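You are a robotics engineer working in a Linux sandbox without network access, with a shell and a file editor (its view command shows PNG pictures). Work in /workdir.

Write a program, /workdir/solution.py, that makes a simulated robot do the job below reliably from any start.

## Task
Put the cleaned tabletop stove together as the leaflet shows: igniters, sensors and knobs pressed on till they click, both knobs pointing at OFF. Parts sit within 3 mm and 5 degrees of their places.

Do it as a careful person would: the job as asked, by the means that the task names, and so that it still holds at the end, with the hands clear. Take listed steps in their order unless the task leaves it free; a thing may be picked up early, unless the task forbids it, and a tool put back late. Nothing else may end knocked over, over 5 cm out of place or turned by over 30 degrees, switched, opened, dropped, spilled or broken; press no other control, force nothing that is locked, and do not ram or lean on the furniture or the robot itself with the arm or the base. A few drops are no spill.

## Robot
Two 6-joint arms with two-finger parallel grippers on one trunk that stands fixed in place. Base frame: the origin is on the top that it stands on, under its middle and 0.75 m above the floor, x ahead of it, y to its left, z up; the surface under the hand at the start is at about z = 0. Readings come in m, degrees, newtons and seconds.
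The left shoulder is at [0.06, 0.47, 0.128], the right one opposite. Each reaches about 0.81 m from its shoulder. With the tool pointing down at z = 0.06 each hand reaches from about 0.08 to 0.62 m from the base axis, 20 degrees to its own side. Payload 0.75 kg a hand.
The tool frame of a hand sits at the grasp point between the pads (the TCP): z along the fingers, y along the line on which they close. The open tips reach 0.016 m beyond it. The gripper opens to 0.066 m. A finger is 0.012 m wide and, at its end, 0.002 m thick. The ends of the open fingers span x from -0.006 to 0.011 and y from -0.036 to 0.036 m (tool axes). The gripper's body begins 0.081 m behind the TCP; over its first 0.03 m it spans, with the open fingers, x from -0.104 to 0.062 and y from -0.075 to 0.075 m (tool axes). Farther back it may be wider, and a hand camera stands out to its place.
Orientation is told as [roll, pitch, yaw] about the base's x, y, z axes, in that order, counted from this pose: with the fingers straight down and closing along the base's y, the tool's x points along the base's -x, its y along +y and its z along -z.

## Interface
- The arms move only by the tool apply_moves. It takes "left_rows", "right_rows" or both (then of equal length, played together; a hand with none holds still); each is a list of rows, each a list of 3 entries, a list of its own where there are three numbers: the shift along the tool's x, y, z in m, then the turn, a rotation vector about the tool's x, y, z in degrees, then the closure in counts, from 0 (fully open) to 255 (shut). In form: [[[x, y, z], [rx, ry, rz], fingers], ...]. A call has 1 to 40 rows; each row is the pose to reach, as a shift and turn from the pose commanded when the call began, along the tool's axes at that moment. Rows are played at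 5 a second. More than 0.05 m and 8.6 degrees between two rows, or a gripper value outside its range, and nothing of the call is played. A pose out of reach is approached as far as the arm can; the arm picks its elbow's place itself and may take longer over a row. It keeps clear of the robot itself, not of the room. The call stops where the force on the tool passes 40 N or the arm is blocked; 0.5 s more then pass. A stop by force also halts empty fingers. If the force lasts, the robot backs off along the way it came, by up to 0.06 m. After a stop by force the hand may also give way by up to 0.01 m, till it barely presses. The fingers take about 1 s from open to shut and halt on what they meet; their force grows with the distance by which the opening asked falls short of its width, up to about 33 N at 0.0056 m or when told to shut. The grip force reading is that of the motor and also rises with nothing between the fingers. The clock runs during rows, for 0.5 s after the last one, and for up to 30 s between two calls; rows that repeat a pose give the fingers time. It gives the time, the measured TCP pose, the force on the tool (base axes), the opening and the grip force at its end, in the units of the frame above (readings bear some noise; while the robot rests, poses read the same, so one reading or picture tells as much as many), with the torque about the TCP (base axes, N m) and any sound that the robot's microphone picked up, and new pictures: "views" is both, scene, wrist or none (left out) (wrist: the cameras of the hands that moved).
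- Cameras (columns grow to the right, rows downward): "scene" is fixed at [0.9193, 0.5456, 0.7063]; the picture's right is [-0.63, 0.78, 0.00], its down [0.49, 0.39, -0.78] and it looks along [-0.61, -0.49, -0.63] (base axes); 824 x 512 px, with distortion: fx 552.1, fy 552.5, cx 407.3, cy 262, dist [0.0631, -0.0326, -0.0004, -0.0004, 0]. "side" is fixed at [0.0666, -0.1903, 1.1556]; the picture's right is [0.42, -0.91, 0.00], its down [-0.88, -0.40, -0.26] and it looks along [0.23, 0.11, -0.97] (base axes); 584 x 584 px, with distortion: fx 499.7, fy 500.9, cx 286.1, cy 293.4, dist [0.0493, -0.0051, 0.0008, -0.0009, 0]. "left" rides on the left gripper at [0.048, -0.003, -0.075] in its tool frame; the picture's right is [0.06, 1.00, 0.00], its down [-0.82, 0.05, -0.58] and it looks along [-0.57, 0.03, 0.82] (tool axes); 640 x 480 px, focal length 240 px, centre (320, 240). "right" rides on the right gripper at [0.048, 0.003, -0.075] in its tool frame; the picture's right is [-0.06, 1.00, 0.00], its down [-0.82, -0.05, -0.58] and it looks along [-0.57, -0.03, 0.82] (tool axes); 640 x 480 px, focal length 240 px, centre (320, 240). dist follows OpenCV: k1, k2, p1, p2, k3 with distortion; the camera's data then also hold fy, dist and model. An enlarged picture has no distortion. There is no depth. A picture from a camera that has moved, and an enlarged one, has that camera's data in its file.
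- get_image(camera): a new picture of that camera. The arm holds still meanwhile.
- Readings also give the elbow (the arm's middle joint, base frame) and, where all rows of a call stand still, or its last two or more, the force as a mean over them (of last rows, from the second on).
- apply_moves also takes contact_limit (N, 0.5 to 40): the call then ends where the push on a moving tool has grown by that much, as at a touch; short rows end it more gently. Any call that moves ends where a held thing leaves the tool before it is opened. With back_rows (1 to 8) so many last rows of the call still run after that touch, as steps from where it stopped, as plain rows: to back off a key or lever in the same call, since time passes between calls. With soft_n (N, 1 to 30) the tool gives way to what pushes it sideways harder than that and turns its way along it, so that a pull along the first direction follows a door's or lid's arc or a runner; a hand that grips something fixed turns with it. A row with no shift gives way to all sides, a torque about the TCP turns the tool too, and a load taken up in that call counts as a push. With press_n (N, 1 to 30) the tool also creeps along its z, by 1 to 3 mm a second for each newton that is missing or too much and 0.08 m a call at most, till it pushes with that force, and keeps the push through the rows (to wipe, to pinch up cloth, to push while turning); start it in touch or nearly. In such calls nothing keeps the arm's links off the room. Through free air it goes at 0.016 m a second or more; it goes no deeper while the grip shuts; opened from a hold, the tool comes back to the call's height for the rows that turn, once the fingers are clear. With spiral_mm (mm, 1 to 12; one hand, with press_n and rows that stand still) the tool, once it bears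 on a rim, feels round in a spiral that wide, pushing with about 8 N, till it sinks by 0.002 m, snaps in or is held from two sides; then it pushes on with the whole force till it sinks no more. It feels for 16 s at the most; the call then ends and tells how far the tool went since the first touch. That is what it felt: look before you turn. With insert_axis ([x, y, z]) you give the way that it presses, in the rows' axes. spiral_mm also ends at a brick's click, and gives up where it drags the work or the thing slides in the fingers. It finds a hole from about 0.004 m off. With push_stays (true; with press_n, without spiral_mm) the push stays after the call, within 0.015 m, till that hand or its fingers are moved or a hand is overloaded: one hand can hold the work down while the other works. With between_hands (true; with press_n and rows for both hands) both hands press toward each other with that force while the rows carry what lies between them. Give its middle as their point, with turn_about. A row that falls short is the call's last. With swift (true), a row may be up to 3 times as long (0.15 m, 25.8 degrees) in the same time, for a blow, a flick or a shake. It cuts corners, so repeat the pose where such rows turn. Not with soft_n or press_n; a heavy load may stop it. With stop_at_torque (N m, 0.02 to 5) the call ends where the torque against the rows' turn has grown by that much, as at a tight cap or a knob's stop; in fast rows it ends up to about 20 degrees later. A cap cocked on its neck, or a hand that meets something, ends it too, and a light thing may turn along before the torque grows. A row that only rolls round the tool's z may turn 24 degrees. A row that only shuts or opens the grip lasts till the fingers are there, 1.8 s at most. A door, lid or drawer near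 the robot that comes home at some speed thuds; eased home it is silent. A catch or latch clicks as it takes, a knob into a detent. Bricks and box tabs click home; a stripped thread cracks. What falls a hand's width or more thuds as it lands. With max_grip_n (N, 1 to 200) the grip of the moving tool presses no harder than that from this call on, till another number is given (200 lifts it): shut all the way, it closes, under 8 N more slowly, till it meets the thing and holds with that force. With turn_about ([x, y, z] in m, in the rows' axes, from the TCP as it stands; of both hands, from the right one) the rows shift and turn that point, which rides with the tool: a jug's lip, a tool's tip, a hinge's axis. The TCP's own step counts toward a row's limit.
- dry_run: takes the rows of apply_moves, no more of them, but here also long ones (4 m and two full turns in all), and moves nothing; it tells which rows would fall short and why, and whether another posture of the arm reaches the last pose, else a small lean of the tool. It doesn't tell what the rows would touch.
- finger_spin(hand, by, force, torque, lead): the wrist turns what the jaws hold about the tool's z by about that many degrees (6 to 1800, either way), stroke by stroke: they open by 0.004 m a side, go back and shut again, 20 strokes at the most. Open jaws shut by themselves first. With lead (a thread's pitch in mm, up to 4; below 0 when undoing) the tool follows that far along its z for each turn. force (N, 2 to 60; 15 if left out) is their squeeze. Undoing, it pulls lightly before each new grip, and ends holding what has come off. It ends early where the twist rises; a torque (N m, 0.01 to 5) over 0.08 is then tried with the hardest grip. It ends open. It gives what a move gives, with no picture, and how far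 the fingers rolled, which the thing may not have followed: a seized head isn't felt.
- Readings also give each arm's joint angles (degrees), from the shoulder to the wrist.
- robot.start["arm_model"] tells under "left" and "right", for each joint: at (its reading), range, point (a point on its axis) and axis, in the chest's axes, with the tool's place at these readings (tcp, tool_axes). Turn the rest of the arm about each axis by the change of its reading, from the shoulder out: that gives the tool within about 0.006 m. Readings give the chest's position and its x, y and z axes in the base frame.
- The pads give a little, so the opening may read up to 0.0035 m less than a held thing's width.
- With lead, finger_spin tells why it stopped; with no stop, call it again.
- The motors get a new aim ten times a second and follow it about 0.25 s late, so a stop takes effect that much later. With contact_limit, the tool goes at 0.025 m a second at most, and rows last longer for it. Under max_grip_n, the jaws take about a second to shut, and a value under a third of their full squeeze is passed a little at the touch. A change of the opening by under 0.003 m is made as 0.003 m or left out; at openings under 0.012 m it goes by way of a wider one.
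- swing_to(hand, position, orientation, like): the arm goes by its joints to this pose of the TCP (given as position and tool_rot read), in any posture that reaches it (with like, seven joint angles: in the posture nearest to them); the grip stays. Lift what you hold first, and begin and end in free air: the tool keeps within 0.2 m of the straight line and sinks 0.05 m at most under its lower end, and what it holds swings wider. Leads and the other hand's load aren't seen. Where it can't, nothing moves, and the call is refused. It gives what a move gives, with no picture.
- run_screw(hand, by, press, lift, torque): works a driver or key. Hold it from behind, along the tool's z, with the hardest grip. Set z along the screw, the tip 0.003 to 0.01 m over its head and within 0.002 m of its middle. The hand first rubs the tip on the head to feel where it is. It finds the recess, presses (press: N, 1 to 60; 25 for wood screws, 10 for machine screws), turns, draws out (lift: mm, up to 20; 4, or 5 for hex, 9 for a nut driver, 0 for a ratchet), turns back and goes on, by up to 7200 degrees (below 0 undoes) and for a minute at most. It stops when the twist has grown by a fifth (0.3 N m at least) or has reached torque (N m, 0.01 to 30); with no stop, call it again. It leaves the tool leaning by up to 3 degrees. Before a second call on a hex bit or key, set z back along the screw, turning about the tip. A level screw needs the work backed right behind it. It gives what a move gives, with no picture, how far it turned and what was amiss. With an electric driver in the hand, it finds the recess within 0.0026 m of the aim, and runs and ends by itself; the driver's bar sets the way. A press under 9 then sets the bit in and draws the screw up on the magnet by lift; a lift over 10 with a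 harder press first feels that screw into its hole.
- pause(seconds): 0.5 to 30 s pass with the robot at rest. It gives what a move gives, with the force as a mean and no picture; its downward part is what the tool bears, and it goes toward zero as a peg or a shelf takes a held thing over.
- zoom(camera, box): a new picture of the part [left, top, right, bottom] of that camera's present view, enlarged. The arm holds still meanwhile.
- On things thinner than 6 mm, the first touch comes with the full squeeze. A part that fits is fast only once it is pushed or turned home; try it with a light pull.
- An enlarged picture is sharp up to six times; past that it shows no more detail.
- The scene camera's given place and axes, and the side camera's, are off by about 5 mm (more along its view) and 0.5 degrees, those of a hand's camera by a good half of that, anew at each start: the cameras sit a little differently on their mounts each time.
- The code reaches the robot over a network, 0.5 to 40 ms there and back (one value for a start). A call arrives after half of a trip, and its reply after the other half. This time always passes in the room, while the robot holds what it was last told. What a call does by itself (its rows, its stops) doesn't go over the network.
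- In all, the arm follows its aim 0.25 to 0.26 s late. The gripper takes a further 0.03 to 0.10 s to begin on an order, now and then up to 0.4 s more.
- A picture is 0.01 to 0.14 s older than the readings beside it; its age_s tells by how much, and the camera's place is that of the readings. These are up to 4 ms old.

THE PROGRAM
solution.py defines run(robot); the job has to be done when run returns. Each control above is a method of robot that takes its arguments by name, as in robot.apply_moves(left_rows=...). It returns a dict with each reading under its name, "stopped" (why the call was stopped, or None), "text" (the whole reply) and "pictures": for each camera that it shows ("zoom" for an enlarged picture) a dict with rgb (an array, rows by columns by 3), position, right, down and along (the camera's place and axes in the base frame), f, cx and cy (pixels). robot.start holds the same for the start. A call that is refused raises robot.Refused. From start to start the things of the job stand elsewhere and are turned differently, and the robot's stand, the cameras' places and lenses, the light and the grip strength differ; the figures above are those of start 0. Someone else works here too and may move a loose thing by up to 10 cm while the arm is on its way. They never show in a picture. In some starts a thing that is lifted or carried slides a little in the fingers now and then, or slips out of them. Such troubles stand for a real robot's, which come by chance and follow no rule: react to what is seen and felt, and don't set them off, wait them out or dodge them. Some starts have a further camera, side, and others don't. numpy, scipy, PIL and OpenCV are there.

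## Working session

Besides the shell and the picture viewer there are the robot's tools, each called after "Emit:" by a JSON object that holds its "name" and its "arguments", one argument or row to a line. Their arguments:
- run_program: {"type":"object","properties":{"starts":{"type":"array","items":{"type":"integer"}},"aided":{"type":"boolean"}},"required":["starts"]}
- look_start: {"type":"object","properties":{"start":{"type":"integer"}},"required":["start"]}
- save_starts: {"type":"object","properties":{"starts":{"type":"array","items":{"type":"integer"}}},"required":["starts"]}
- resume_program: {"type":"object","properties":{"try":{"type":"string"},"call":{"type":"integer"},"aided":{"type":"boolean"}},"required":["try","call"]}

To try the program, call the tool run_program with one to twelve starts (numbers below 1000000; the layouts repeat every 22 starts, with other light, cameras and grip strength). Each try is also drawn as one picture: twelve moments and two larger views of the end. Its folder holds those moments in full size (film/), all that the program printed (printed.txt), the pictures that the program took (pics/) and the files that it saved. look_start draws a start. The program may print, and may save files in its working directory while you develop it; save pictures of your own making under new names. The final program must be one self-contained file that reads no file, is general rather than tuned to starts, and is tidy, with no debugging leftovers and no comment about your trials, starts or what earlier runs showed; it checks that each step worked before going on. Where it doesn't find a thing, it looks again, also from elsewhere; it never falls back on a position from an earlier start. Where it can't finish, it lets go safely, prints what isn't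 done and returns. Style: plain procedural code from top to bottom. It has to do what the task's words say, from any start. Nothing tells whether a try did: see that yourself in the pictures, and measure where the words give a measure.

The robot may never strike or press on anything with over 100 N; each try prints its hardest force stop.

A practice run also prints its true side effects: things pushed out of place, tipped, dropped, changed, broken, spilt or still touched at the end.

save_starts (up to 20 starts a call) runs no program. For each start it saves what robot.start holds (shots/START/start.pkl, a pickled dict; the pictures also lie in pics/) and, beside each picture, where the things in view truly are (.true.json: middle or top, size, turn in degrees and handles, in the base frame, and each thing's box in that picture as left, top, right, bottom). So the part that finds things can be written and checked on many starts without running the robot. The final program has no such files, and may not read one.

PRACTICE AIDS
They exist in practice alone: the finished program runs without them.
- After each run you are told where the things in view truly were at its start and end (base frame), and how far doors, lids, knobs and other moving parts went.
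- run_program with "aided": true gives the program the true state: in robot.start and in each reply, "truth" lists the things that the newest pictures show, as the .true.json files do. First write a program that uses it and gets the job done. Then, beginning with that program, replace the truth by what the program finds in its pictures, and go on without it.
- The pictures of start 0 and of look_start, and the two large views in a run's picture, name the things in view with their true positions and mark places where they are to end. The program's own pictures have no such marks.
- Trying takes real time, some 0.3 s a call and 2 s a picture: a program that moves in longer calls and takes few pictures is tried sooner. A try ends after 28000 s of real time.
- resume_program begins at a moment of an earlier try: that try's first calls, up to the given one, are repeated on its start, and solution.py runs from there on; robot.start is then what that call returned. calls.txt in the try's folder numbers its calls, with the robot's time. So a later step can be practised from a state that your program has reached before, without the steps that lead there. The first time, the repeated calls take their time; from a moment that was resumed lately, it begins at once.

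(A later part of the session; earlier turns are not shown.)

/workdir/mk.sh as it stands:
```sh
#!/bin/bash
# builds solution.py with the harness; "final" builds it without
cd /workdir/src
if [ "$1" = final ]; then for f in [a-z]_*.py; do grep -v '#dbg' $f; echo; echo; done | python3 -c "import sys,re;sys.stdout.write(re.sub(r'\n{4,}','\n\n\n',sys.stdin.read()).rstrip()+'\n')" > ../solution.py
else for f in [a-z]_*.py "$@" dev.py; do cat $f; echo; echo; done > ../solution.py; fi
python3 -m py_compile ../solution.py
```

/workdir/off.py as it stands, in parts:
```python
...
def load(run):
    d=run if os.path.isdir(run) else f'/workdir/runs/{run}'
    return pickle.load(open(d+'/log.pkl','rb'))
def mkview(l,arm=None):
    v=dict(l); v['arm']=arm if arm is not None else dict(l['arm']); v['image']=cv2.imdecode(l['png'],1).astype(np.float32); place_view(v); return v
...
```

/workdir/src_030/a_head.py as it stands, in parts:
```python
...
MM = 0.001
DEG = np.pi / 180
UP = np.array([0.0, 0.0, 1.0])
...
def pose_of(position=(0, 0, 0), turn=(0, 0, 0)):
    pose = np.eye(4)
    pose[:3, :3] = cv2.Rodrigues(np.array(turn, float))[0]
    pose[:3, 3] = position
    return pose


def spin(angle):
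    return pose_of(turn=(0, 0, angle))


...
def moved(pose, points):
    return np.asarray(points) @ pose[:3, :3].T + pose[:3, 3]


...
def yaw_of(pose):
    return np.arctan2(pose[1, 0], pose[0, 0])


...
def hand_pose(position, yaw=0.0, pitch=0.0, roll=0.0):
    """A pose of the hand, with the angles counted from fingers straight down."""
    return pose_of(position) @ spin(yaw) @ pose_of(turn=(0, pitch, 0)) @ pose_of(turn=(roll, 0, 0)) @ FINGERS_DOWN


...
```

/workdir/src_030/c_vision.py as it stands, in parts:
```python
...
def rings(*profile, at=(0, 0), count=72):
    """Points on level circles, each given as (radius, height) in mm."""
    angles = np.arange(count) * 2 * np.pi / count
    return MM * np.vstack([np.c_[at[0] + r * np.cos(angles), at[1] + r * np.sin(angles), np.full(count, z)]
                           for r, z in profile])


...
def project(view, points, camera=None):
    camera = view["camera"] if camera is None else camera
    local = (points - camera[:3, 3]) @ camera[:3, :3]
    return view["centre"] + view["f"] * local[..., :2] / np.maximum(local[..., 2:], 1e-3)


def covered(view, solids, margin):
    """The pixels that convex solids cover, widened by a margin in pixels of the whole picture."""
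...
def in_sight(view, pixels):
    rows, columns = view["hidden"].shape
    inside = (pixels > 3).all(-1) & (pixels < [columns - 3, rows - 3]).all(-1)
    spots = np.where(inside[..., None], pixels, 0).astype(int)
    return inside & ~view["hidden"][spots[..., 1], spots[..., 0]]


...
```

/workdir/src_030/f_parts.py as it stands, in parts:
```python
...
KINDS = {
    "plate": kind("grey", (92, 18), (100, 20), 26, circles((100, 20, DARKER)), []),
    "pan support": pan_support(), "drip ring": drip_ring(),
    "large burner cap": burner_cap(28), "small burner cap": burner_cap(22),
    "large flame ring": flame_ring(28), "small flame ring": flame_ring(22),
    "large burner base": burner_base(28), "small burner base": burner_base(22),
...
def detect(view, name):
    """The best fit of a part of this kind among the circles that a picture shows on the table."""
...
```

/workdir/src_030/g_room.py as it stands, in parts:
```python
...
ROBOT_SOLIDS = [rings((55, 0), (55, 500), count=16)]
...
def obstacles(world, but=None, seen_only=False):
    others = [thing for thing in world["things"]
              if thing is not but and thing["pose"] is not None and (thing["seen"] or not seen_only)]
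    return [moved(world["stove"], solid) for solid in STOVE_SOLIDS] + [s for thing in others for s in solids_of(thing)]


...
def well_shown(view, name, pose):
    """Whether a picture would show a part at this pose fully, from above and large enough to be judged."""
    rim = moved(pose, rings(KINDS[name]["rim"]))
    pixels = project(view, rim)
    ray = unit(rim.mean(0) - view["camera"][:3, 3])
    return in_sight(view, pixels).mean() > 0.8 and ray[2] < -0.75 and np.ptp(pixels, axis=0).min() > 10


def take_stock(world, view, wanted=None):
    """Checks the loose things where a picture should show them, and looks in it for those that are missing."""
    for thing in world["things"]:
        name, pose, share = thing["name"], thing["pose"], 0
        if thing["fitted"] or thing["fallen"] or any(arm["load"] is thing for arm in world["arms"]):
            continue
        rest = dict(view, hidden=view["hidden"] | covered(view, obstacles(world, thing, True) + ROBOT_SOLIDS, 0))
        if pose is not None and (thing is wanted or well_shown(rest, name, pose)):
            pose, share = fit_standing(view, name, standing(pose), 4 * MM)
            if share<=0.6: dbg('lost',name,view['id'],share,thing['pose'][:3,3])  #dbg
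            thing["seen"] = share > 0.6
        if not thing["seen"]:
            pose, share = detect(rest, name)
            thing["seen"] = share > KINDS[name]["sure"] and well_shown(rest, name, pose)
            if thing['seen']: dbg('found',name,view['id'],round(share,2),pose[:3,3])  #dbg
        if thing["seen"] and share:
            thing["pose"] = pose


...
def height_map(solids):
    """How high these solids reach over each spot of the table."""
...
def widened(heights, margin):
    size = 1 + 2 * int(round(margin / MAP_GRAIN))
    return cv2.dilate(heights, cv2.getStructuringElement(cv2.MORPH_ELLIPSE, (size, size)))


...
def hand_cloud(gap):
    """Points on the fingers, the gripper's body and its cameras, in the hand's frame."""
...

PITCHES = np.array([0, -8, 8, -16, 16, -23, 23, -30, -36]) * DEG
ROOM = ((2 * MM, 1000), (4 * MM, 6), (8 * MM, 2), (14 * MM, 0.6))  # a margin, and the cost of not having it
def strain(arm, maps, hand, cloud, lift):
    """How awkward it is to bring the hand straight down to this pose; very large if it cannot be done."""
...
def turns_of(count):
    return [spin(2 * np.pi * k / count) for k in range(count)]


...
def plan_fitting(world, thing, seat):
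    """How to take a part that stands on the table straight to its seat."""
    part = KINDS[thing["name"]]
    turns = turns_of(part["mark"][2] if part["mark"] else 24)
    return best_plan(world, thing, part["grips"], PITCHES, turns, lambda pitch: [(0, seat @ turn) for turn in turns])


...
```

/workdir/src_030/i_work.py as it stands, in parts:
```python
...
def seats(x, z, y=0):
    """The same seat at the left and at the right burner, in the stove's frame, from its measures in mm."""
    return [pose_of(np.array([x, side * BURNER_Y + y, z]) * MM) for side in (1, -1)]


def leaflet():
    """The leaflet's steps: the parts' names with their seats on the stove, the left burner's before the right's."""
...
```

Emit:
{"name": "run_program", "arguments": {
  "starts": [8,37,40,41],
  "aided": true
}}

```text
start 8: the program ran to its end; ended at 1242 s after 596 calls; force stops 0; side effects: none; picture: runs/031_start8/film.png
truly, at the start (base frame, m): drip ring middle [0.465, 0.153, 0.008], turned -88.0 degrees; large burner base middle [0.163, 0.189, 0.014], turned -123.0 degrees; large flame ring middle [0.338, 0.273, 0.008], turned -65.0 degrees; large burner cap middle [0.285, 0.38, 0.007], turned -109.0 degrees; pan support middle [0.297, 0.142, 0.034], turned -86.0 degrees; knob bezel middle [0.178, 0.042, 0.004], turned -117.0 degrees; drip ring middle [0.465, -0.443, 0.008], turned -90.0 degrees; small burner base middle [0.187, -0.576, 0.014], turned -86.0 degrees; small flame ring middle [0.371, -0.603, 0.008], turned -76.0 degrees; small burner cap middle [0.514, -0.559, 0.007], turned -98.0 degrees; pan support middle [0.276, -0.457, 0.034], turned -95.0 degrees; knob bezel middle [0.194, -0.337, 0.004], turned -77.0 degrees; igniter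 middle [0.218, -0.128, 0.017], turned 180.0 degrees; flame sensor middle [0.187, -0.154, 0.017], turned 156.0 degrees; stove knob middle [0.195, -0.045, 0.013], turned -141.0 degrees; igniter middle [0.242, -0.064, 0.017], turned -176.0 degrees
truly, at the end (base frame, m): drip ring middle [0.427, -0.063, 0.066], turned -105.0 degrees; large burner base middle [0.428, -0.063, 0.077], turned -47.0 degrees; large flame ring middle [0.428, -0.063, 0.093], turned -18.0 degrees; large burner cap middle [0.427, -0.063, 0.102], turned 146.0 degrees; pan support middle [0.297, 0.142, 0.034], turned -86.0 degrees; knob bezel middle [0.178, 0.042, 0.004], turned -117.0 degrees; drip ring middle [0.427, -0.247, 0.066], turned -105.0 degrees; small burner base middle [0.428, -0.248, 0.077], turned -87.0 degrees; small flame ring middle [0.428, -0.248, 0.093], turned -84.0 degrees; small burner cap middle [0.428, -0.248, 0.102], turned -30.0 degrees; pan support middle [0.276, -0.457, 0.034], turned -95.0 degrees; knob bezel middle [0.194, -0.337, 0.004], turned -77.0 degrees; igniter middle [0.402, -0.219, 0.08], turned -90.0 degrees; flame sensor middle [0.402, -0.091, 0.08], turned 142.0 degrees; stove knob middle [0.195, -0.045, 0.013], turned -141.0 degrees; igniter middle [0.402, -0.035, 0.08], turned -54.0 degrees
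small flame ring: stopped in row 5 (right hand): the held thing left the tool; the commanded pose is now the measured one
small burner cap: stopped in row 5 (right hand): the held thing left the tool; the commanded pose is now the measured one
Stopped: the pan support could not be fitted. Not fitted: pan support, pan support, bezel, bezel, knob, knob.

start 37: the program ran to its end; ended at 1039 s after 583 calls; force stops 0; side effects: none; picture: runs/031_start37/film.png
truly, at the start (base frame, m): drip ring middle [0.492, 0.253, 0.008], turned -90.0 degrees; large burner base middle [0.23, 0.364, 0.014], turned -86.0 degrees; large flame ring middle [0.329, 0.373, 0.008], turned -109.0 degrees; large burner cap middle [0.2, 0.458, 0.007], turned -63.0 degrees; pan support middle [0.294, 0.24, 0.034], turned -89.0 degrees; knob bezel middle [0.173, 0.101, 0.004], turned -69.0 degrees; drip ring middle [0.456, -0.394, 0.008], turned -98.0 degrees; small burner base middle [0.25, -0.5, 0.014], turned -83.0 degrees; small flame ring middle [0.321, -0.498, 0.008], turned -98.0 degrees; small burner cap middle [0.338, -0.387, 0.007], turned -102.0 degrees; pan support middle [0.209, -0.357, 0.034], turned -95.0 degrees; knob bezel middle [0.14, -0.166, 0.004], turned -77.0 degrees; igniter middle [0.248, -0.017, 0.017], turned 175.0 degrees; flame sensor middle [0.196, -0.042, 0.017], turned -161.0 degrees; stove knob middle [0.221, 0.033, 0.013], turned -146.0 degrees; igniter middle [0.247, -0.11, 0.017], turned 168.0 degrees
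truly, at the end (base frame, m): drip ring middle [0.428, 0.036, 0.066], turned -108.0 degrees; large burner base middle [0.428, 0.036, 0.077], turned -147.0 degrees; large flame ring middle [0.428, 0.036, 0.093], turned 144.0 degrees; large burner cap middle [0.429, 0.036, 0.102], turned 130.0 degrees; pan support middle [0.427, 0.034, 0.092], turned -180.0 degrees; knob bezel middle [0.311, 0.037, 0.062], turned 3.0 degrees; drip ring middle [0.428, -0.146, 0.066], turned -36.0 degrees; small burner base middle [0.428, -0.147, 0.077], turned -39.0 degrees; small flame ring middle [0.428, -0.147, 0.093], turned -68.0 degrees; small burner cap middle [0.428, -0.147, 0.102], turned -89.0 degrees; pan support middle [0.429, -0.148, 0.092], turned -91.0 degrees; knob bezel middle [0.31, -0.147, 0.062], turned -153.0 degrees; igniter middle [0.402, 0.065, 0.08], turned 128.0 degrees; flame sensor middle [0.402, 0.009, 0.08], turned -175.0 degrees; stove knob middle [0.31, 0.037, 0.079], turned -90.0 degrees; igniter middle [0.402, -0.119, 0.08], turned 107.0 degrees
large flame ring: stopped in row 5 (left hand): the held thing left the tool; the commanded pose is now the measured one
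The stove is put together.

start 40: the program ran to its end; ended at 1008 s after 573 calls; force stops 0; side effects: none; picture: runs/031_start40/film.png
truly, at the start (base frame, m): drip ring middle [0.492, 0.162, 0.008], turned -90.0 degrees; large burner base middle [0.163, 0.173, 0.014], turned -69.0 degrees; large flame ring middle [0.336, 0.265, 0.008], turned -90.0 degrees; large burner cap middle [0.267, 0.35, 0.007], turned -112.0 degrees; pan support middle [0.298, 0.146, 0.034], turned -91.0 degrees; knob bezel middle [0.174, 0.051, 0.004], turned -79.0 degrees; drip ring middle [0.434, -0.437, 0.008], turned -96.0 degrees; small burner base middle [0.2, -0.58, 0.014], turned -81.0 degrees; small flame ring middle [0.356, -0.604, 0.008], turned -79.0 degrees; small burner cap middle [0.472, -0.564, 0.007], turned -72.0 degrees; pan support middle [0.261, -0.448, 0.034], turned -91.0 degrees; knob bezel middle [0.216, -0.326, 0.004], turned -105.0 degrees; igniter middle [0.212, -0.044, 0.017], turned 148.0 degrees; flame sensor middle [0.2, -0.146, 0.017], turned 180.0 degrees; stove knob middle [0.176, -0.098, 0.013], turned -93.0 degrees; igniter middle [0.254, -0.164, 0.017], turned -170.0 degrees
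truly, at the end (base frame, m): drip ring middle [0.428, -0.063, 0.066], turned -75.0 degrees; large burner base middle [0.428, -0.063, 0.077], turned -54.0 degrees; large flame ring middle [0.428, -0.062, 0.093], turned -44.0 degrees; large burner cap middle [0.428, -0.062, 0.102], turned 143.0 degrees; pan support middle [0.428, -0.247, 0.092], turned -90.0 degrees; knob bezel middle [0.31, -0.062, 0.062], turned -64.0 degrees; drip ring middle [0.428, -0.247, 0.066], turned -96.0 degrees; small burner base middle [0.428, -0.247, 0.077], turned -23.0 degrees; small flame ring middle [0.428, -0.246, 0.093], turned 40.0 degrees; small burner cap middle [0.427, -0.247, 0.102], turned -12.0 degrees; pan support middle [0.427, -0.063, 0.092], turned 90.0 degrees; knob bezel middle [0.309, -0.247, 0.062], turned -120.0 degrees; igniter middle [0.402, -0.035, 0.08], turned 179.0 degrees; flame sensor middle [0.402, -0.091, 0.08], turned 120.0 degrees; stove knob middle [0.31, -0.063, 0.079], turned -90.0 degrees; igniter middle [0.402, -0.219, 0.08], turned -31.0 degrees
The stove is put together.

start 41: the program ran to its end; ended at 1009 s after 581 calls; force stops 0; side effects: none; picture: runs/031_start41/film.png
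truly, at the start (base frame, m): drip ring middle [0.501, 0.149, 0.008], turned -98.0 degrees; large burner base middle [0.215, 0.269, 0.014], turned -104.0 degrees; large flame ring middle [0.342, 0.28, 0.008], turned -84.0 degrees; large burner cap middle [0.312, 0.391, 0.007], turned -101.0 degrees; pan support middle [0.305, 0.14, 0.034], turned -88.0 degrees; knob bezel middle [0.159, 0.013, 0.004], turned -113.0 degrees; drip ring middle [0.453, -0.434, 0.008], turned -98.0 degrees; small burner base middle [0.175, -0.576, 0.014], turned -68.0 degrees; small flame ring middle [0.345, -0.579, 0.008], turned -94.0 degrees; small burner cap middle [0.493, -0.574, 0.007], turned -123.0 degrees; pan support middle [0.273, -0.452, 0.034], turned -91.0 degrees; knob bezel middle [0.161, -0.304, 0.004], turned -83.0 degrees; igniter middle [0.257, -0.118, 0.017], turned 160.0 degrees; flame sensor middle [0.237, -0.087, 0.017], turned -177.0 degrees; stove knob middle [0.228, -0.036, 0.013], turned -112.0 degrees; igniter middle [0.256, -0.166, 0.017], turned 155.0 degrees
truly, at the end (base frame, m): drip ring middle [0.427, -0.062, 0.066], turned -97.0 degrees; large burner base middle [0.428, -0.063, 0.077], turned -149.0 degrees; large flame ring middle [0.427, -0.062, 0.093], turned -39.0 degrees; large burner cap middle [0.427, -0.062, 0.102], turned -56.0 degrees; pan support middle [0.428, -0.062, 0.092], turned 180.0 degrees; knob bezel middle [0.311, -0.063, 0.062], turned -98.0 degrees; drip ring middle [0.428, -0.248, 0.066], turned -100.0 degrees; small burner base middle [0.428, -0.247, 0.077], turned -24.0 degrees; small flame ring middle [0.428, -0.247, 0.093], turned 26.0 degrees; small burner cap middle [0.428, -0.247, 0.102], turned -63.0 degrees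; pan support middle [0.428, -0.248, 0.092], turned -90.0 degrees; knob bezel middle [0.31, -0.247, 0.062], turned -144.0 degrees; igniter middle [0.402, -0.035, 0.08], turned -79.0 degrees; flame sensor middle [0.402, -0.091, 0.08], turned 81.0 degrees; stove knob middle [0.31, -0.063, 0.079], turned -90.0 degrees; igniter middle [0.402, -0.219, 0.08], turned 95.0 degrees
The stove is put together.
```

```bash
cd /workdir; grep -n -E "stove|pan support|MOVED" runs/031_start8/dbg.txt | cut -c1-220 | head -24; echo; grep -n -E "stove|pan support|MOVED|TROUBLE|lost" runs/031_start40/dbg.txt | cut -c1-220 | head -40; for s in 37 41; do echo; grep -n -E "stove|MOVED|TROUBLE|lost" runs/031_start$s/dbg.txt | cut -c1-220; done; cat off.py
```

```text
1:32 stove [ 0.425 -0.156  0.057] 0.06019850468751335 [-1.5  0.5 -0.4  3.6  0.4 -1.6] [ 2.3  0.6 -0.5 -5.6  0.6 -2.8]
5:36 found pan support 15 0.95 [ 0.296  0.142 -0.001]
15:52 found pan support 22 0.95 [ 0.275 -0.458 -0.001]
88:178 lost pan support 42 0.38338658146964855 [ 0.297  0.142 -0.   ]
89:178 found pan support 42 0.91 [ 0.293  0.14  -0.001]
93:199 MOVED
240:519 =aside= pan support right 8.5 pitch 32 [ 0.296  0.141 -0.001] to [ 0.47 -0.48  0.  ] tilt 0
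241:522 lost pan support 105 0.46229508196721314 [ 0.296  0.141 -0.001]
242:522 MOVED
243:526 =aside= pan support right 8.5 pitch 32 [ 0.295  0.142 -0.001] to [ 0.47 -0.48  0.  ] tilt 0
244:530 lost pan support 107 0.4370860927152318 [ 0.295  0.142 -0.001]
245:530 MOVED
246:534 =aside= pan support right 8.5 pitch 32 [ 0.296  0.141 -0.001] to [ 0.47 -0.48  0.  ] tilt 0
247:538 lost pan support 109 0.45514950166112955 [ 0.296  0.141 -0.001]
248:538 MOVED
249:542 =aside= pan support right 8.5 pitch 32 [ 0.296  0.142 -0.001] to [ 0.47 -0.48  0.  ] tilt 0
250:546 lost pan support 111 0.45695364238410596 [ 0.296  0.142 -0.001]
251:546 MOVED
252:550 =aside= pan support right 8.5 pitch 32 [ 0.296  0.142 -0.001] to [ 0.47 -0.48  0.  ] tilt 0
253:554 lost pan support 113 0.45 [ 0.296  0.142 -0.001]
254:554 MOVED
255:558 =aside= pan support right 8.5 pitch 32 [ 0.295  0.141 -0.001] to [ 0.47 -0.48  0.  ] tilt 0
256:562 lost pan support 115 0.4542483660130719 [ 0.295  0.141 -0.001]
257:562 MOVED

1:32 stove [ 0.428 -0.155  0.058] -0.2411974173612178 [-0.9 -0.1  0.5  2.  -1.5  0.2] [-0.6 -0.3  0.3  1.6 -0.1 -2.3]
7:36 found pan support 15 0.92 [ 0.299  0.147 -0.   ]
16:52 found pan support 22 0.84 [ 0.261 -0.447  0.   ]
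174:372 =aside= pan support right 8.5 pitch 32 [ 0.299  0.148 -0.001] to [ 0.46 -0.48  0.  ] tilt 0
191:409 closely pan support [74, 75, 76] [ 0.458 -0.487  0.03 ] 0.106 0.86 [ 0.457 -0.485  0.   ] 0
192:415 closely pan support [77, 78, 79] [ 0.457 -0.485  0.006] 0.02 0.83 [ 0.457 -0.485  0.001] 0
193:415 == pan support right 0.6 pitch 0 [ 0.261 -0.447  0.   ]
209:443 == pan support right 0.0 pitch 0 [ 0.458 -0.485  0.001]

1:32 stove [ 0.429 -0.056  0.057] -0.6269539135179337 [-1.5  0.2  0.3  3.3 -2.2 -0.9] [-1.7 -0.2  0.   4.1  0.8 -0.9]
95:200 lost drip ring 45 0.0375 [ 0.454 -0.394  0.001]
96:200 MOVED
97:203 lost drip ring 46 0.033846153846153845 [ 0.454 -0.394  0.001]
142:297 TROUBLE large flame ring stopped in row 5 (left hand): the held thing left the tool; the commanded pose is now the measured one

1:34 stove [ 0.419 -0.156  0.057] -0.32744494312954464 [-1.3  0.5 -0.1  3.1  1.6  4.2] [ 0.4 -0.1  0.4 -1.2  2.2 -0.1]
"""offline helpers: loads the sources and logs"""
import pickle,sys,glob,os,numpy as np,cv2,mont
np.set_printoptions(precision=4,suppress=True,linewidth=200)
for _f in sorted(glob.glob('/workdir/src/[a-z]_*.py')): exec(compile(open(_f).read(),_f,'exec'))
def dbg(*a): pass
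def load(run):
    d=run if os.path.isdir(run) else f'/workdir/runs/{run}'
    return pickle.load(open(d+'/log.pkl','rb'))
def mkview(l,arm=None):
    v=dict(l); v['arm']=arm if arm is not None else dict(l['arm']); v['image']=cv2.imdecode(l['png'],1).astype(np.float32); place_view(v); return v
def draw(v,shapes=(),gam=1.,txt=None,hid=False):
    im=(255*(v['image'][:,:,::-1]/255)**gam).astype(np.uint8).copy()
    if hid:
        c,_=cv2.findContours(v['hidden'].astype(np.uint8),cv2.RETR_LIST,cv2.CHAIN_APPROX_NONE); cv2.drawContours(im,c,-1,(0,255,255),1)
    for k,(shape,pose) in enumerate(shapes):
        for sol in shape:
            P,px,n=outline(v,sol[0],pose,5); px=px[in_sight(v,px)]
            for p in px: cv2.circle(im,tuple(((p-.5)*16).astype(int)),12,[(0,255,0),(255,0,255),(255,255,0),(0,0,255)][k%4],-1,cv2.LINE_AA,4)
    if txt: cv2.putText(im,txt,(4,20),0,.6,(0,255,0),2)
    return im
```

```bash
cd /workdir && cat > tmp/pl.py <<'E'
import sys; sys.path.insert(0,'/workdir')
exec(open('/workdir/off.py').read())
def world_at(L,i):
    l=L['views'][i]
    arms=[]
    for n in('left','right'):
        arms.append(dict([v for v in L['views'][:i+1] if v['arm']['name']==n][-1]['arm'],load=None))
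    return dict(arms=arms,stove=l['stove'],things=[dict(t) for t in l['things']])
if __name__=='__main__':
  for run,i in (('031_start8',105),('031_start40',None),('031_start41',None)):
    L=load(run)
    if i is None: i=[k for k,v in enumerate(L['views']) if v['tag']=='pan support'][0]
    w=world_at(L,i)
    th=max([t for t in w['things'] if t['name']=='pan support'],key=lambda t:t['pose'][1,3])
    seat=w['stove']@seats(0,0)[0]
    print(run,th['pose'][:3,3],yaw_of(th['pose'])/DEG,seat[:3,3],yaw_of(seat)/DEG)
    heights=height_map(obstacles(w,th)+ROBOT_SOLIDS); maps=[widened(heights,m) for m,_ in ROOM]
    x,y,z,yaw,held,opening=KINDS['pan support']['grips'][0]
    for arm in w['arms']:
      for pitch in PITCHES:
        grip = hand_pose(np.array([x, y, z]) * MM, yaw * DEG, pitch) @ pose_of(3 * MM * (1 - np.cos(pitch)) * UP)
        cloud = hand_cloud((opening + 2) * MM)
        print(arm['name'],round(pitch/DEG),np.round([strain(arm,maps,th['pose']@t@grip,cloud,.14) for t in turns_of(4)],1),np.round([strain(arm,maps,seat@t@grip,cloud,.07) for t in turns_of(4)],1))
    if run=='031_start8':
      v=mkview(L['views'][i]); 
      rest = dict(v, hidden=v["hidden"] | covered(v, obstacles(w, th, True) + ROBOT_SOLIDS, 0))
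      p,s=detect(rest,'pan support'); print('detect',p[:3,3],s,well_shown(rest,'pan support',p),in_sight(rest,project(rest,moved(p,rings(KINDS['pan support']['rim'])))).mean())
E
python3 tmp/pl.py
```

```text
031_start8 [ 0.2959  0.1414 -0.0008] 4.387360215115929 [ 0.4251 -0.0636  0.0574] 0.06019850468751335
left 0 [0.  1.6 0.3 0. ] [1000 1000 1000 1000]
left -8 [0.1 2.1 0.7 0.1] [1000 1000 1000 1000]
left 8 [0.2 1.3 0.3 0.2] [1000 1000 1000 1000]
left -16 [0.4 2.7 1.3 0.5] [1000 1000 1000 1000]
left 16 [0.8 1.5 0.8 0.7] [1000 1000 1000 1000]
left -23 [1.  3.3 1.9 1. ] [1000 1000 1000 1000]
left 23 [   1.6    2.2    1.7 1000. ] [1000 1000 1000 1000]
left -30 [1.8 4.  2.7 1.9] [1000 1000 1000 1000]
left -36 [2.8 4.6 3.5 3.2] [1000 1000 1000 1000]
right 0 [1000 1000 1000 1000] [1000.  1000.     0.6    1.1]
right -8 [1000 1000 1000 1000] [1000 1000 1000 1000]
right 8 [1000 1000 1000 1000] [1000.  1000.     0.6    1.2]
right -16 [1000 1000 1000 1000] [1000 1000 1000 1000]
right 16 [1000 1000 1000 1000] [1000.  1000.     1.     1.5]
right -23 [1000 1000 1000 1000] [   0.9    1.  1000.  1000. ]
right 23 [1000 1000 1000 1000] [1000.  1000.     1.7    2.2]
right -30 [1000 1000 1000 1000] [   1.4    1.7 1000.  1000. ]
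right -36 [1000 1000 1000 1000] [   2.1    2.5 1000.  1000. ]
detect [ 0.2908  0.1403 -0.0005] 0.8947368421052632 False 0.7777777777777778
031_start40 [ 0.2987  0.1478 -0.0009] 88.30294428597273 [ 0.4281 -0.0631  0.0581] -0.2411974173612178
left 0 [1.1 0.4 0.  0. ] [1000 1000 1000 1000]
left -8 [1.6 0.8 0.1 0.1] [1000 1000 1000 1000]
left 8 [0.9 0.4 0.2 0.2] [1000 1000 1000 1000]
left -16 [2.2 1.4 0.5 0.4] [1000 1000 1000 1000]
left 16 [1.3 0.9 0.7 0.8] [1000 1000 1000 1000]
left -23 [2.9 2.1 1.  1. ] [1000 1000 1000 1000]
left 23 [   2.1    1.8 1000.     1.5] [1000 1000 1000 1000]
left -30 [3.6 2.8 2.  1.9] [1000 1000 1000 1000]
left -36 [4.3 3.6 3.2 2.9] [1000 1000 1000 1000]
right 0 [1000 1000 1000 1000] [1000.  1000.     0.6    1.1]
right -8 [1000 1000 1000 1000] [1000 1000 1000 1000]
right 8 [1000 1000 1000 1000] [1000.  1000.     0.6    1.1]
right -16 [1000 1000 1000 1000] [1000 1000 1000 1000]
right 16 [1000 1000 1000 1000] [1000.  1000.     1.1    1.4]
right -23 [1000 1000 1000 1000] [   1.1    0.9 1000.  1000. ]
right 23 [1000 1000 1000 1000] [1000.  1000.     1.9    2. ]
right -30 [1000 1000 1000 1000] [   1.6    1.4 1000.  1000. ]
right -36 [1000 1000 1000 1000] [   2.4    2.2 1000.  1000. ]
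031_start41 [ 0.2987  0.1403 -0.0007] 2.0880249204116583 [ 0.4196 -0.0641  0.0573] -0.32744494312954464
left 0 [0.  1.8 0.3 0. ] [1000 1000 1000 1000]
left -8 [0.1 2.5 0.6 0.1] [1000 1000 1000 1000]
left 8 [0.2 1.5 0.3 0.2] [1000 1000 1000 1000]
left -16 [0.4 3.2 1.1 0.5] [1000 1000 1000 1000]
left 16 [0.8 1.6 0.8 0.6] [1000 1000 1000 1000]
left -23 [1.  3.9 1.7 1. ] [1000 1000 1000 1000]
left 23 [   1.6    2.3    1.7 1000. ] [1000 1000 1000 1000]
left -30 [1.8 4.6 2.4 2. ] [1000 1000 1000 1000]
left -36 [2.9 5.3 3.1 3.2] [1000 1000 1000 1000]
right 0 [1000 1000 1000 1000] [1000.  1000.     0.6    1. ]
right -8 [1000 1000 1000 1000] [1000.  1000.  1000.     1.6]
right 8 [1000 1000 1000 1000] [1000.  1000.     0.7    1. ]
right -16 [1000 1000 1000 1000] [1000 1000 1000 1000]
right 16 [1000 1000 1000 1000] [1000.  1000.     1.1    1.4]
right -23 [1000 1000 1000 1000] [   0.9    0.9 1000.  1000. ]
right 23 [1000 1000 1000 1000] [1000.  1000.     1.8    2. ]
right -30 [1000 1000 1000 1000] [   1.5    1.5 1000.  1000. ]
right -36 [1000 1000 1000 1000] [   2.3    2.3 1000.  1000. ]
```

```bash
cd /workdir && sed -n '/pan support/,/== bezel/p' runs/031_start41/dbg.txt | awk '/=aside= pan|== pan/{f=1} f' | grep -v sink | cut -c1-200 | head -30; echo; grep -h "=aside=" runs/02[3-7]_*/dbg.txt runs/031_*/dbg.txt | awk '{$1="";print}' | cut -c1-130 | sort | uniq | head -70; echo;  grep -h " == " runs/02[3-7]_*/dbg.txt runs/031_*/dbg.txt | sed -E 's/^[0-9]+ == //; s/ (left|right) [0-9.]+ pitch/ \1/; s/ \[.*//' | sort | uniq -c
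```

```text
374 =aside= pan support left 4.8 pitch 0 [ 0.299  0.14  -0.001] to [0.22 0.12 0.  ] tilt 0
384 lowered 3 [-0.8  1.1  0.2] [ 0.567  0.332 -0.117]
385 gap 0.0054 0.0054 30.9
391 lowered 5 [-0.355  0.472 -0.53 ] [ 0.071  0.022 -0.059]
403 rests [ 0.218 -0.171 -0.296] 1.2 -0.6
413 closely pan support [75, 76, 77] [0.22 0.12 0.03] 0.106 0.86 [ 0.221  0.119 -0.001] 1
419 closely pan support [78, 79, 80] [0.221 0.119 0.004] 0.02 0.87 [ 0.221  0.119 -0.001] 0
419 == pan support right 3.8 pitch 23 [ 0.221  0.119 -0.001]
430 lowered 4 [ 0.276 -0.18   0.492] [-0.115 -0.458 -0.056]
431 gap 0.0054 0.0054 31.2
434 in hand 83 0.77 0.79 [ 0.372 -0.221 -0.418] [-0.193 -0.094 -0.141] 0.0054
439 lowered 5 [-0.9  0.8  0.8] [0.8 1.1 0.3]
449 rests [-2.9  2.6 -1.9] 8.0 -1.3
453 check 84 0.74 [-0.1  1.   0.3] [ 0.172  0.388 -0.394]
453 == pan support right 0.0 pitch 0 [ 0.264 -0.452 -0.   ]
461 lowered 4 [ 0.289 -0.365 -0.093] [ 0.084 -0.159  0.023]
462 gap 0.0054 0.0054 31.0
464 in hand 87 0.79 0.79 [-0.14   0.49   0.073] [ 0.358 -0.261 -0.1  ] 0.0054
468 lowered 4 [-0.1 -0.8  0.8] [-0.557 -0.154  0.129]
475 rests [ 0.104 -0.48  -0.459] -0.1 -1.7
479 check 88 0.82 [-0.364 -0.577 -0.023] [-0.095  0.015  0.07 ]
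479 == bezel right 0.4 pitch 8 [0.152 0.014 0.   ]

 =aside= drip ring left 2.3 pitch -8 [0.425 0.039 0.057] to [0.48 0.25 0. ] tilt 0
 =aside= flame sensor right 13.2 pitch 80 [ 0.366 -0.089 0.063] to [ 0.157 -0.098 0.004] tilt 42
 =aside= flame sensor right 9.8 pitch 40 [ 0.395 -0.017 0.065] to [ 0.461 -0.55 0. ] tilt 2
 =aside= igniter right 7.0 pitch 64 [ 0.386 -0.118 0.063] to [ 0.248 -0.554 0.003] tilt 26
 =aside= pan support left 4.8 pitch 0 [ 0.299 0.14 -0.001] to [0.22 0.12 0. ] tilt 0
 =aside= pan support right 8.5 pitch 32 [ 0.295 0.141 -0.001] to [ 0.47 -0.48 0. ] tilt 0
 =aside= pan support right 8.5 pitch 32 [ 0.295 0.142 -0.001] to [ 0.47 -0.48 0. ] tilt 0
 =aside= pan support right 8.5 pitch 32 [ 0.296 0.141 -0.001] to [ 0.47 -0.48 0. ] tilt 0
 =aside= pan support right 8.5 pitch 32 [ 0.296 0.142 -0.001] to [ 0.47 -0.48 0. ] tilt 0
 =aside= pan support right 8.5 pitch 32 [ 0.299 0.148 -0.001] to [ 0.46 -0.48 0. ] tilt 0
 =aside= small burner cap right 0.3 pitch 0 [ 0.515 -0.479 0.012] to [ 0.52 -0.48 0. ] tilt 0
 =aside= small burner cap right 0.3 pitch 0 [ 0.517 -0.48 0.012] to [ 0.52 -0.48 0. ] tilt 0
 =aside= small burner cap right 0.3 pitch 0 [ 0.52 -0.48 0.012] to [ 0.52 -0.48 0. ] tilt 0
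 =aside= small burner cap right 0.3 pitch 0 [ 0.521 -0.48 0.012] to [ 0.52 -0.48 0. ] tilt 0
 =aside= small burner cap right 0.3 pitch 0 [ 0.522 -0.48 0.012] to [ 0.52 -0.48 0. ] tilt 0
 =aside= small burner cap right 0.3 pitch 0 [ 0.523 -0.48 0.012] to [ 0.52 -0.48 0. ] tilt 0
 =aside= small burner cap right 0.9 pitch -8 [ 0.444 -0.145 0.096] to [ 0.52 -0.48 0. ] tilt 0

      2 bezel left -16
      1 bezel left -36
      5 bezel left 0
      3 bezel left 16
      3 bezel left 8
      4 bezel right -16
      9 bezel right -8
     18 bezel right 0
      4 bezel right 8
      2 drip ring left -16
     10 drip ring left -23
     11 drip ring left -8
      7 drip ring left 0
     31 drip ring right 0
     19 flame sensor right -16
      4 flame sensor right -8
     37 flame sensor right 0
      2 igniter left -16
     12 igniter left -8
      5 igniter left 0
      4 igniter right -30
     11 igniter right -8
     20 igniter right 0
      9 igniter right 8
     12 knob left 0
      3 knob right -8
     27 knob right 0
      2 knob right 16
      1 knob right 23
     18 large burner base left -16
      1 large burner base left -23
      6 large burner base left -30
      4 large burner base left -36
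     12 large burner cap left -16
      3 large burner cap left -23
      6 large burner cap left -30
      4 large burner cap left -36
      4 large burner cap left 16
     18 large flame ring left -16
      3 large flame ring left -30
      9 large flame ring left -36
      1 pan support left -23
      6 pan support left -8
      1 pan support left 23
      7 pan support left 8
      1 pan support right -16
      5 pan support right -23
      8 pan support right -8
     11 pan support right 0
      3 pan support right 23
      5 pan support right 8
      7 small burner base right 0
      1 small burner base right 16
     18 small burner base right 8
      1 small burner cap right -8
     26 small burner cap right 0
     27 small flame ring right 0
```

```bash
cd /workdir && python3 - <<'E'
p='src/g_room.py'
s=open(p).read()
s=s.replace('''            thing["seen"] = share > KINDS[name]["sure"] and well_shown(rest, name, pose)
''','''            expected = thing is wanted and share and np.linalg.norm((pose - thing["pose"])[:3, 3]) < 0.02
            thing["seen"] = share > KINDS[name]["sure"] and (expected or well_shown(rest, name, pose))
''')
s=s.replace("PITCHES = np.array([0, -8, 8, -16, 16, -23, 23, -30, -36]) * DEG","PITCHES = np.array([0, -8, 8, -16, 16, -23, 23, -30, 30, -36, 36]) * DEG")
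open(p,'w').write(s)
E
cat > tmp/pl2.py <<'E'
import sys; sys.path.insert(0,'/workdir')
__name__='x'
exec(open('/workdir/tmp/pl.py').read())
NEW=PITCHES; OLD=np.array([0, -8, 8, -16, 16, -23, 23, -30, -36]) * DEG
for run in sys.argv[1:]:
    L=load(run)
    steps=[(n,s) for n,p in leaflet() for s in p]
    out=[]
    for name in dict(steps):
        if name not in('pan support','drip ring','large burner base','large flame ring','large burner cap','bezel'): continue
        idx=[k for k,v in enumerate(L['views']) if v['tag']==name]
        if not idx: continue
        w=world_at(L,idx[0]); ths=[t for t in w['things'] if t['name']==name and t['pose'] is not None]
        th=max(ths,key=lambda t:t['pose'][1,3]); seat=w['stove']@[s for n,s in steps if n==name][0]
        r=[]
        for P in(OLD,NEW):
            PITCHES=P; pl=plan_fitting(w,th,seat)
            r.append((pl['arm']['name'],round(np.arctan2(-pl['grip'][0,2],-pl['grip'][2,2])/DEG),round(pl['cost'],1)) if 'arm' in pl else None)
        if r[0]!=r[1] or r[0] is None or r[0][2]>8: out.append((name,th['pose'][:2,3].round(3),r))
    print(run,out,flush=True)
E
timeout 550 python3 tmp/pl2.py runs/031_* runs/027_* 2>&1 | tail -30
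```

```text
runs/031_start37 []
runs/031_start40 [('pan support', array([0.299, 0.148]), [None, ('left', 30, np.float64(6.5))])]
runs/031_start41 [('pan support', array([0.299, 0.14 ]), [None, ('left', 30, np.float64(6.2))])]
runs/031_start8 [('pan support', array([0.296, 0.141]), [None, ('left', 30, np.float64(6.1))])]
runs/027_start110 []
runs/027_start111 []
Traceback (most recent call last):
  File "/workdir/tmp/pl2.py", line 14, in <module>
    th=max(ths,key=lambda t:t['pose'][1,3]); seat=w['stove']@[s for n,s in steps if n==name][0]
ValueError: max() iterable argument is empty
```

```bash
cd /workdir && sed -i "s/        th=max(ths,key/        if not ths: continue\n        th=max(ths,key/" tmp/pl2.py && cat > tmp/pl3.py <<'E'
import sys; sys.path.insert(0,'/workdir')
__name__='x'
exec(open('/workdir/tmp/pl.py').read())
for run in('031_start8','031_start40','031_start41'):
    L=load(run); i=[k for k,v in enumerate(L['views']) if v['tag']=='pan support'][0]
    w=world_at(L,i); th=max([t for t in w['things'] if t['name']=='pan support'],key=lambda t:t['pose'][1,3]); seat=w['stove']@seats(0,0)[0]
    for x in(.26,.3,.34,.39):
        r=[]
        for y,yaw in((.14,0),(.15,-8),(.2,8),(.24,20)):
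            th['pose']=pose_of((x,y,0))@spin(yaw*DEG); pl=plan_fitting(w,th,seat)
            r.append((pl['arm']['name'],round(np.arctan2(-pl['grip'][0,2],-pl['grip'][2,2])/DEG),float(round(pl['cost'],1))) if 'arm' in pl else None)
        print(run,x,r)
E
(timeout 550 python3 tmp/pl2.py runs/027_start11[2-7] runs/026_* 2>&1 | tail -30) & timeout 550 python3 tmp/pl3.py; wait
```

```text
031_start8 0.26 [('left', 30, 6.0), ('left', 30, 5.9), ('left', 30, 5.7), ('left', 30, 5.7)]
031_start8 0.3 [('left', 30, 6.0), ('left', 30, 6.5), ('left', 30, 6.0), ('left', 30, 5.7)]
031_start8 0.34 [('left', 30, 6.4), ('left', 30, 6.5), ('left', 30, 5.9), ('left', 30, 6.0)]
031_start8 0.39 [('left', 30, 6.4), ('left', 30, 6.5), ('left', 30, 6.4), ('left', 30, 6.0)]
031_start40 0.26 [('left', 30, 6.0), ('left', 30, 5.9), ('left', 30, 6.0), ('left', 30, 5.7)]
031_start40 0.3 [('left', 30, 6.9), ('left', 30, 6.6), ('left', 30, 6.0), ('left', 30, 6.0)]
031_start40 0.34 [('left', 30, 6.5), ('left', 30, 6.6), ('left', 30, 5.9), ('left', 30, 6.0)]
031_start40 0.39 [('left', 30, 6.5), ('left', 30, 6.6), ('left', 30, 6.6), ('left', 30, 6.0)]
031_start41 0.26 [('right', 23, 5.9), ('left', 30, 6.0), ('left', 30, 5.9), ('left', 30, 5.9)]
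031_start41 0.3 [('left', 30, 6.2), ('left', 30, 6.7), ('left', 30, 5.9), ('left', 30, 5.9)]
031_start41 0.34 [('left', 30, 6.7), ('left', 30, 6.7), ('left', 30, 6.2), ('left', 30, 6.2)]
031_start41 0.39 [('left', 30, 6.7), ('left', 30, 6.7), ('left', 30, 6.7), ('left', 30, 6.2)]
runs/027_start112 []
runs/027_start113 []
runs/027_start114 []
runs/027_start115 []
runs/027_start116 [('large burner base', array([0.164, 0.275]), [('left', -36, np.float64(8.4)), ('left', -36, np.float64(8.4))]), ('pan support', array([0.281, 0.136]), [('right', 23, np.float64(6.2)), ('left', 30, np.float64(5.9))])]
runs/027_start117 []
runs/026_start70 []
runs/026_start88 []
runs/026_start93 []
```

```bash
cd /workdir && ./mk.sh
```

```text
(no output)
```

Emit:
{"name": "run_program", "arguments": {
  "starts": [8,40,63,116],
  "aided": true
}}

```text
start 8: the program ran to its end; ended at 1096 s after 624 calls; force stops 0; side effects: none; picture: runs/032_start8/film.png
truly, at the start (base frame, m): drip ring middle [0.465, 0.153, 0.008], turned -88.0 degrees; large burner base middle [0.163, 0.189, 0.014], turned -123.0 degrees; large flame ring middle [0.338, 0.273, 0.008], turned -65.0 degrees; large burner cap middle [0.285, 0.38, 0.007], turned -109.0 degrees; pan support middle [0.297, 0.142, 0.034], turned -86.0 degrees; knob bezel middle [0.178, 0.042, 0.004], turned -117.0 degrees; drip ring middle [0.465, -0.443, 0.008], turned -90.0 degrees; small burner base middle [0.187, -0.576, 0.014], turned -86.0 degrees; small flame ring middle [0.371, -0.603, 0.008], turned -76.0 degrees; small burner cap middle [0.514, -0.559, 0.007], turned -98.0 degrees; pan support middle [0.276, -0.457, 0.034], turned -95.0 degrees; knob bezel middle [0.194, -0.337, 0.004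], turned -77.0 degrees; igniter middle [0.218, -0.128, 0.017], turned 180.0 degrees; flame sensor middle [0.187, -0.154, 0.017], turned 156.0 degrees; stove knob middle [0.195, -0.045, 0.013], turned -141.0 degrees; igniter middle [0.242, -0.064, 0.017], turned -176.0 degrees
truly, at the end (base frame, m): drip ring middle [0.428, -0.062, 0.066], turned -91.0 degrees; large burner base middle [0.428, -0.063, 0.077], turned -48.0 degrees; large flame ring middle [0.428, -0.063, 0.093], turned -19.0 degrees; large burner cap middle [0.427, -0.063, 0.102], turned 146.0 degrees; pan support middle [0.429, -0.062, 0.092], turned 0.0 degrees; knob bezel middle [0.311, -0.063, 0.062], turned 153.0 degrees; drip ring middle [0.428, -0.248, 0.066], turned -33.0 degrees; small burner base middle [0.428, -0.247, 0.077], turned -39.0 degrees; small flame ring middle [0.428, -0.247, 0.093], turned -74.0 degrees; small burner cap middle [0.428, -0.247, 0.102], turned -69.0 degrees; pan support middle [0.427, -0.248, 0.092], turned -90.0 degrees; knob bezel middle [0.309, -0.247, 0.062], turned -137.0 degrees; igniter middle [0.402, -0.219, 0.08], turned 180.0 degrees; flame sensor middle [0.402, -0.091, 0.08], turned 142.0 degrees; stove knob middle [0.31, -0.063, 0.079], turned -90.0 degrees; igniter middle [0.402, -0.035, 0.08], turned -73.0 degrees
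pan support: it has shifted in the fingers
The stove is put together.

start 40: the program ran to its end; ended at 926 s after 544 calls; force stops 0; side effects: none; picture: runs/032_start40/film.png
truly, at the start (base frame, m): drip ring middle [0.492, 0.162, 0.008], turned -90.0 degrees; large burner base middle [0.163, 0.173, 0.014], turned -69.0 degrees; large flame ring middle [0.336, 0.265, 0.008], turned -90.0 degrees; large burner cap middle [0.267, 0.35, 0.007], turned -112.0 degrees; pan support middle [0.298, 0.146, 0.034], turned -91.0 degrees; knob bezel middle [0.174, 0.051, 0.004], turned -79.0 degrees; drip ring middle [0.434, -0.437, 0.008], turned -96.0 degrees; small burner base middle [0.2, -0.58, 0.014], turned -81.0 degrees; small flame ring middle [0.356, -0.604, 0.008], turned -79.0 degrees; small burner cap middle [0.472, -0.564, 0.007], turned -72.0 degrees; pan support middle [0.261, -0.448, 0.034], turned -91.0 degrees; knob bezel middle [0.216, -0.326, 0.004], turned -105.0 degrees; igniter middle [0.212, -0.044, 0.017], turned 148.0 degrees; flame sensor middle [0.2, -0.146, 0.017], turned 180.0 degrees; stove knob middle [0.176, -0.098, 0.013], turned -93.0 degrees; igniter middle [0.254, -0.164, 0.017], turned -170.0 degrees
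truly, at the end (base frame, m): drip ring middle [0.428, -0.062, 0.066], turned -75.0 degrees; large burner base middle [0.428, -0.063, 0.077], turned -55.0 degrees; large flame ring middle [0.428, -0.063, 0.093], turned -44.0 degrees; large burner cap middle [0.428, -0.063, 0.102], turned 143.0 degrees; pan support middle [0.429, -0.061, 0.092], turned -180.0 degrees; knob bezel middle [0.31, -0.064, 0.062], turned -63.0 degrees; drip ring middle [0.428, -0.247, 0.066], turned -99.0 degrees; small burner base middle [0.428, -0.247, 0.077], turned -20.0 degrees; small flame ring middle [0.427, -0.248, 0.093], turned -50.0 degrees; small burner cap middle [0.427, -0.248, 0.102], turned -2.0 degrees; pan support middle [0.428, -0.247, 0.092], turned -90.0 degrees; knob bezel middle [0.31, -0.247, 0.062], turned -105.0 degrees; igniter middle [0.402, -0.035, 0.08], turned 179.0 degrees; flame sensor middle [0.402, -0.091, 0.08], turned 134.0 degrees; stove knob middle [0.31, -0.063, 0.079], turned -90.0 degrees; igniter middle [0.402, -0.219, 0.08], turned -34.0 degrees
The stove is put together.

start 63: the program ran to its end; ended at 925 s after 540 calls; force stops 0; side effects: none; picture: runs/032_start63/film.png
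truly, at the start (base frame, m): drip ring middle [0.501, 0.149, 0.008], turned -98.0 degrees; large burner base middle [0.215, 0.269, 0.014], turned -104.0 degrees; large flame ring middle [0.342, 0.28, 0.008], turned -84.0 degrees; large burner cap middle [0.312, 0.391, 0.007], turned -101.0 degrees; pan support middle [0.305, 0.14, 0.034], turned -88.0 degrees; knob bezel middle [0.159, 0.013, 0.004], turned -113.0 degrees; drip ring middle [0.453, -0.434, 0.008], turned -98.0 degrees; small burner base middle [0.175, -0.576, 0.014], turned -68.0 degrees; small flame ring middle [0.345, -0.579, 0.008], turned -94.0 degrees; small burner cap middle [0.493, -0.574, 0.007], turned -123.0 degrees; pan support middle [0.273, -0.452, 0.034], turned -91.0 degrees; knob bezel middle [0.161, -0.304, 0.004], turned -83.0 degrees; igniter middle [0.257, -0.118, 0.017], turned 160.0 degrees; flame sensor middle [0.237, -0.087, 0.017], turned -177.0 degrees; stove knob middle [0.228, -0.036, 0.013], turned -112.0 degrees; igniter middle [0.256, -0.166, 0.017], turned 155.0 degrees
truly, at the end (base frame, m): drip ring middle [0.429, -0.063, 0.066], turned -99.0 degrees; large burner base middle [0.428, -0.063, 0.077], turned -150.0 degrees; large flame ring middle [0.428, -0.064, 0.093], turned -39.0 degrees; large burner cap middle [0.428, -0.064, 0.102], turned -56.0 degrees; pan support middle [0.429, -0.063, 0.092], turned 1.0 degrees; knob bezel middle [0.31, -0.064, 0.062], turned 31.0 degrees; drip ring middle [0.428, -0.248, 0.066], turned -102.0 degrees; small burner base middle [0.428, -0.247, 0.077], turned -23.0 degrees; small flame ring middle [0.428, -0.247, 0.093], turned -64.0 degrees; small burner cap middle [0.427, -0.247, 0.102], turned -93.0 degrees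; pan support middle [0.429, -0.248, 0.092], turned -90.0 degrees; knob bezel middle [0.309, -0.247, 0.062], turned -158.0 degrees; igniter middle [0.402, -0.035, 0.08], turned -79.0 degrees; flame sensor middle [0.402, -0.091, 0.08], turned 78.0 degrees; stove knob middle [0.31, -0.063, 0.079], turned -90.0 degrees; igniter middle [0.402, -0.219, 0.08], turned 96.0 degrees
The stove is put together.

start 116: the program ran to its end; ended at 1195 s after 676 calls; force stops 0; side effects: none; picture: runs/032_start116/film.png
truly, at the start (base frame, m): drip ring middle [0.465, 0.15, 0.008], turned -78.0 degrees; large burner base middle [0.159, 0.274, 0.014], turned -80.0 degrees; large flame ring middle [0.336, 0.265, 0.008], turned -90.0 degrees; large burner cap middle [0.324, 0.346, 0.007], turned -113.0 degrees; pan support middle [0.278, 0.138, 0.034], turned -94.0 degrees; knob bezel middle [0.182, 0.016, 0.004], turned -97.0 degrees; drip ring middle [0.434, -0.428, 0.008], turned -92.0 degrees; small burner base middle [0.175, -0.597, 0.014], turned -106.0 degrees; small flame ring middle [0.373, -0.604, 0.008], turned -96.0 degrees; small burner cap middle [0.454, -0.549, 0.007], turned -92.0 degrees; pan support middle [0.271, -0.455, 0.034], turned -88.0 degrees; knob bezel middle [0.184, -0.333, 0.004], turned -81.0 degrees; igniter middle [0.251, -0.12, 0.017], turned 177.0 degrees; flame sensor middle [0.189, -0.16, 0.017], turned -172.0 degrees; stove knob middle [0.22, -0.056, 0.013], turned -95.0 degrees; igniter middle [0.235, -0.176, 0.017], turned -179.0 degrees
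truly, at the end (base frame, m): drip ring middle [0.429, -0.063, 0.066], turned -69.0 degrees; large burner base middle [0.428, -0.063, 0.077], turned -20.0 degrees; large flame ring middle [0.429, -0.064, 0.093], turned -44.0 degrees; large burner cap middle [0.428, -0.064, 0.102], turned 132.0 degrees; pan support middle [0.43, -0.062, 0.092], turned 1.0 degrees; knob bezel middle [0.31, -0.062, 0.062], turned -172.0 degrees; drip ring middle [0.428, -0.248, 0.066], turned -30.0 degrees; small burner base middle [0.428, -0.247, 0.077], turned -47.0 degrees; small flame ring middle [0.429, -0.247, 0.093], turned -82.0 degrees; small burner cap middle [0.429, -0.247, 0.102], turned -75.0 degrees; pan support middle [0.427, -0.248, 0.092], turned -90.0 degrees; knob bezel middle [0.31, -0.247, 0.062], turned -141.0 degrees; igniter middle [0.402, -0.035, 0.08], turned -83.0 degrees; flame sensor middle [0.402, -0.275, 0.08], turned -150.0 degrees; stove knob middle [0.31, -0.063, 0.079], turned -90.0 degrees; igniter middle [0.402, -0.219, 0.08], turned 120.0 degrees
drip ring: stopped in row 6 (left hand): the held thing left the tool; the commanded pose is now the measured one
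drip ring: stopped in row 5 (right hand): the held thing left the tool; the commanded pose is now the measured one
large burner cap: stopped in row 5 (left hand): the held thing left the tool; the commanded pose is now the measured one
small burner cap: stopped in row 5 (right hand): the held thing left the tool; the commanded pose is now the measured one
The stove is put together.
```

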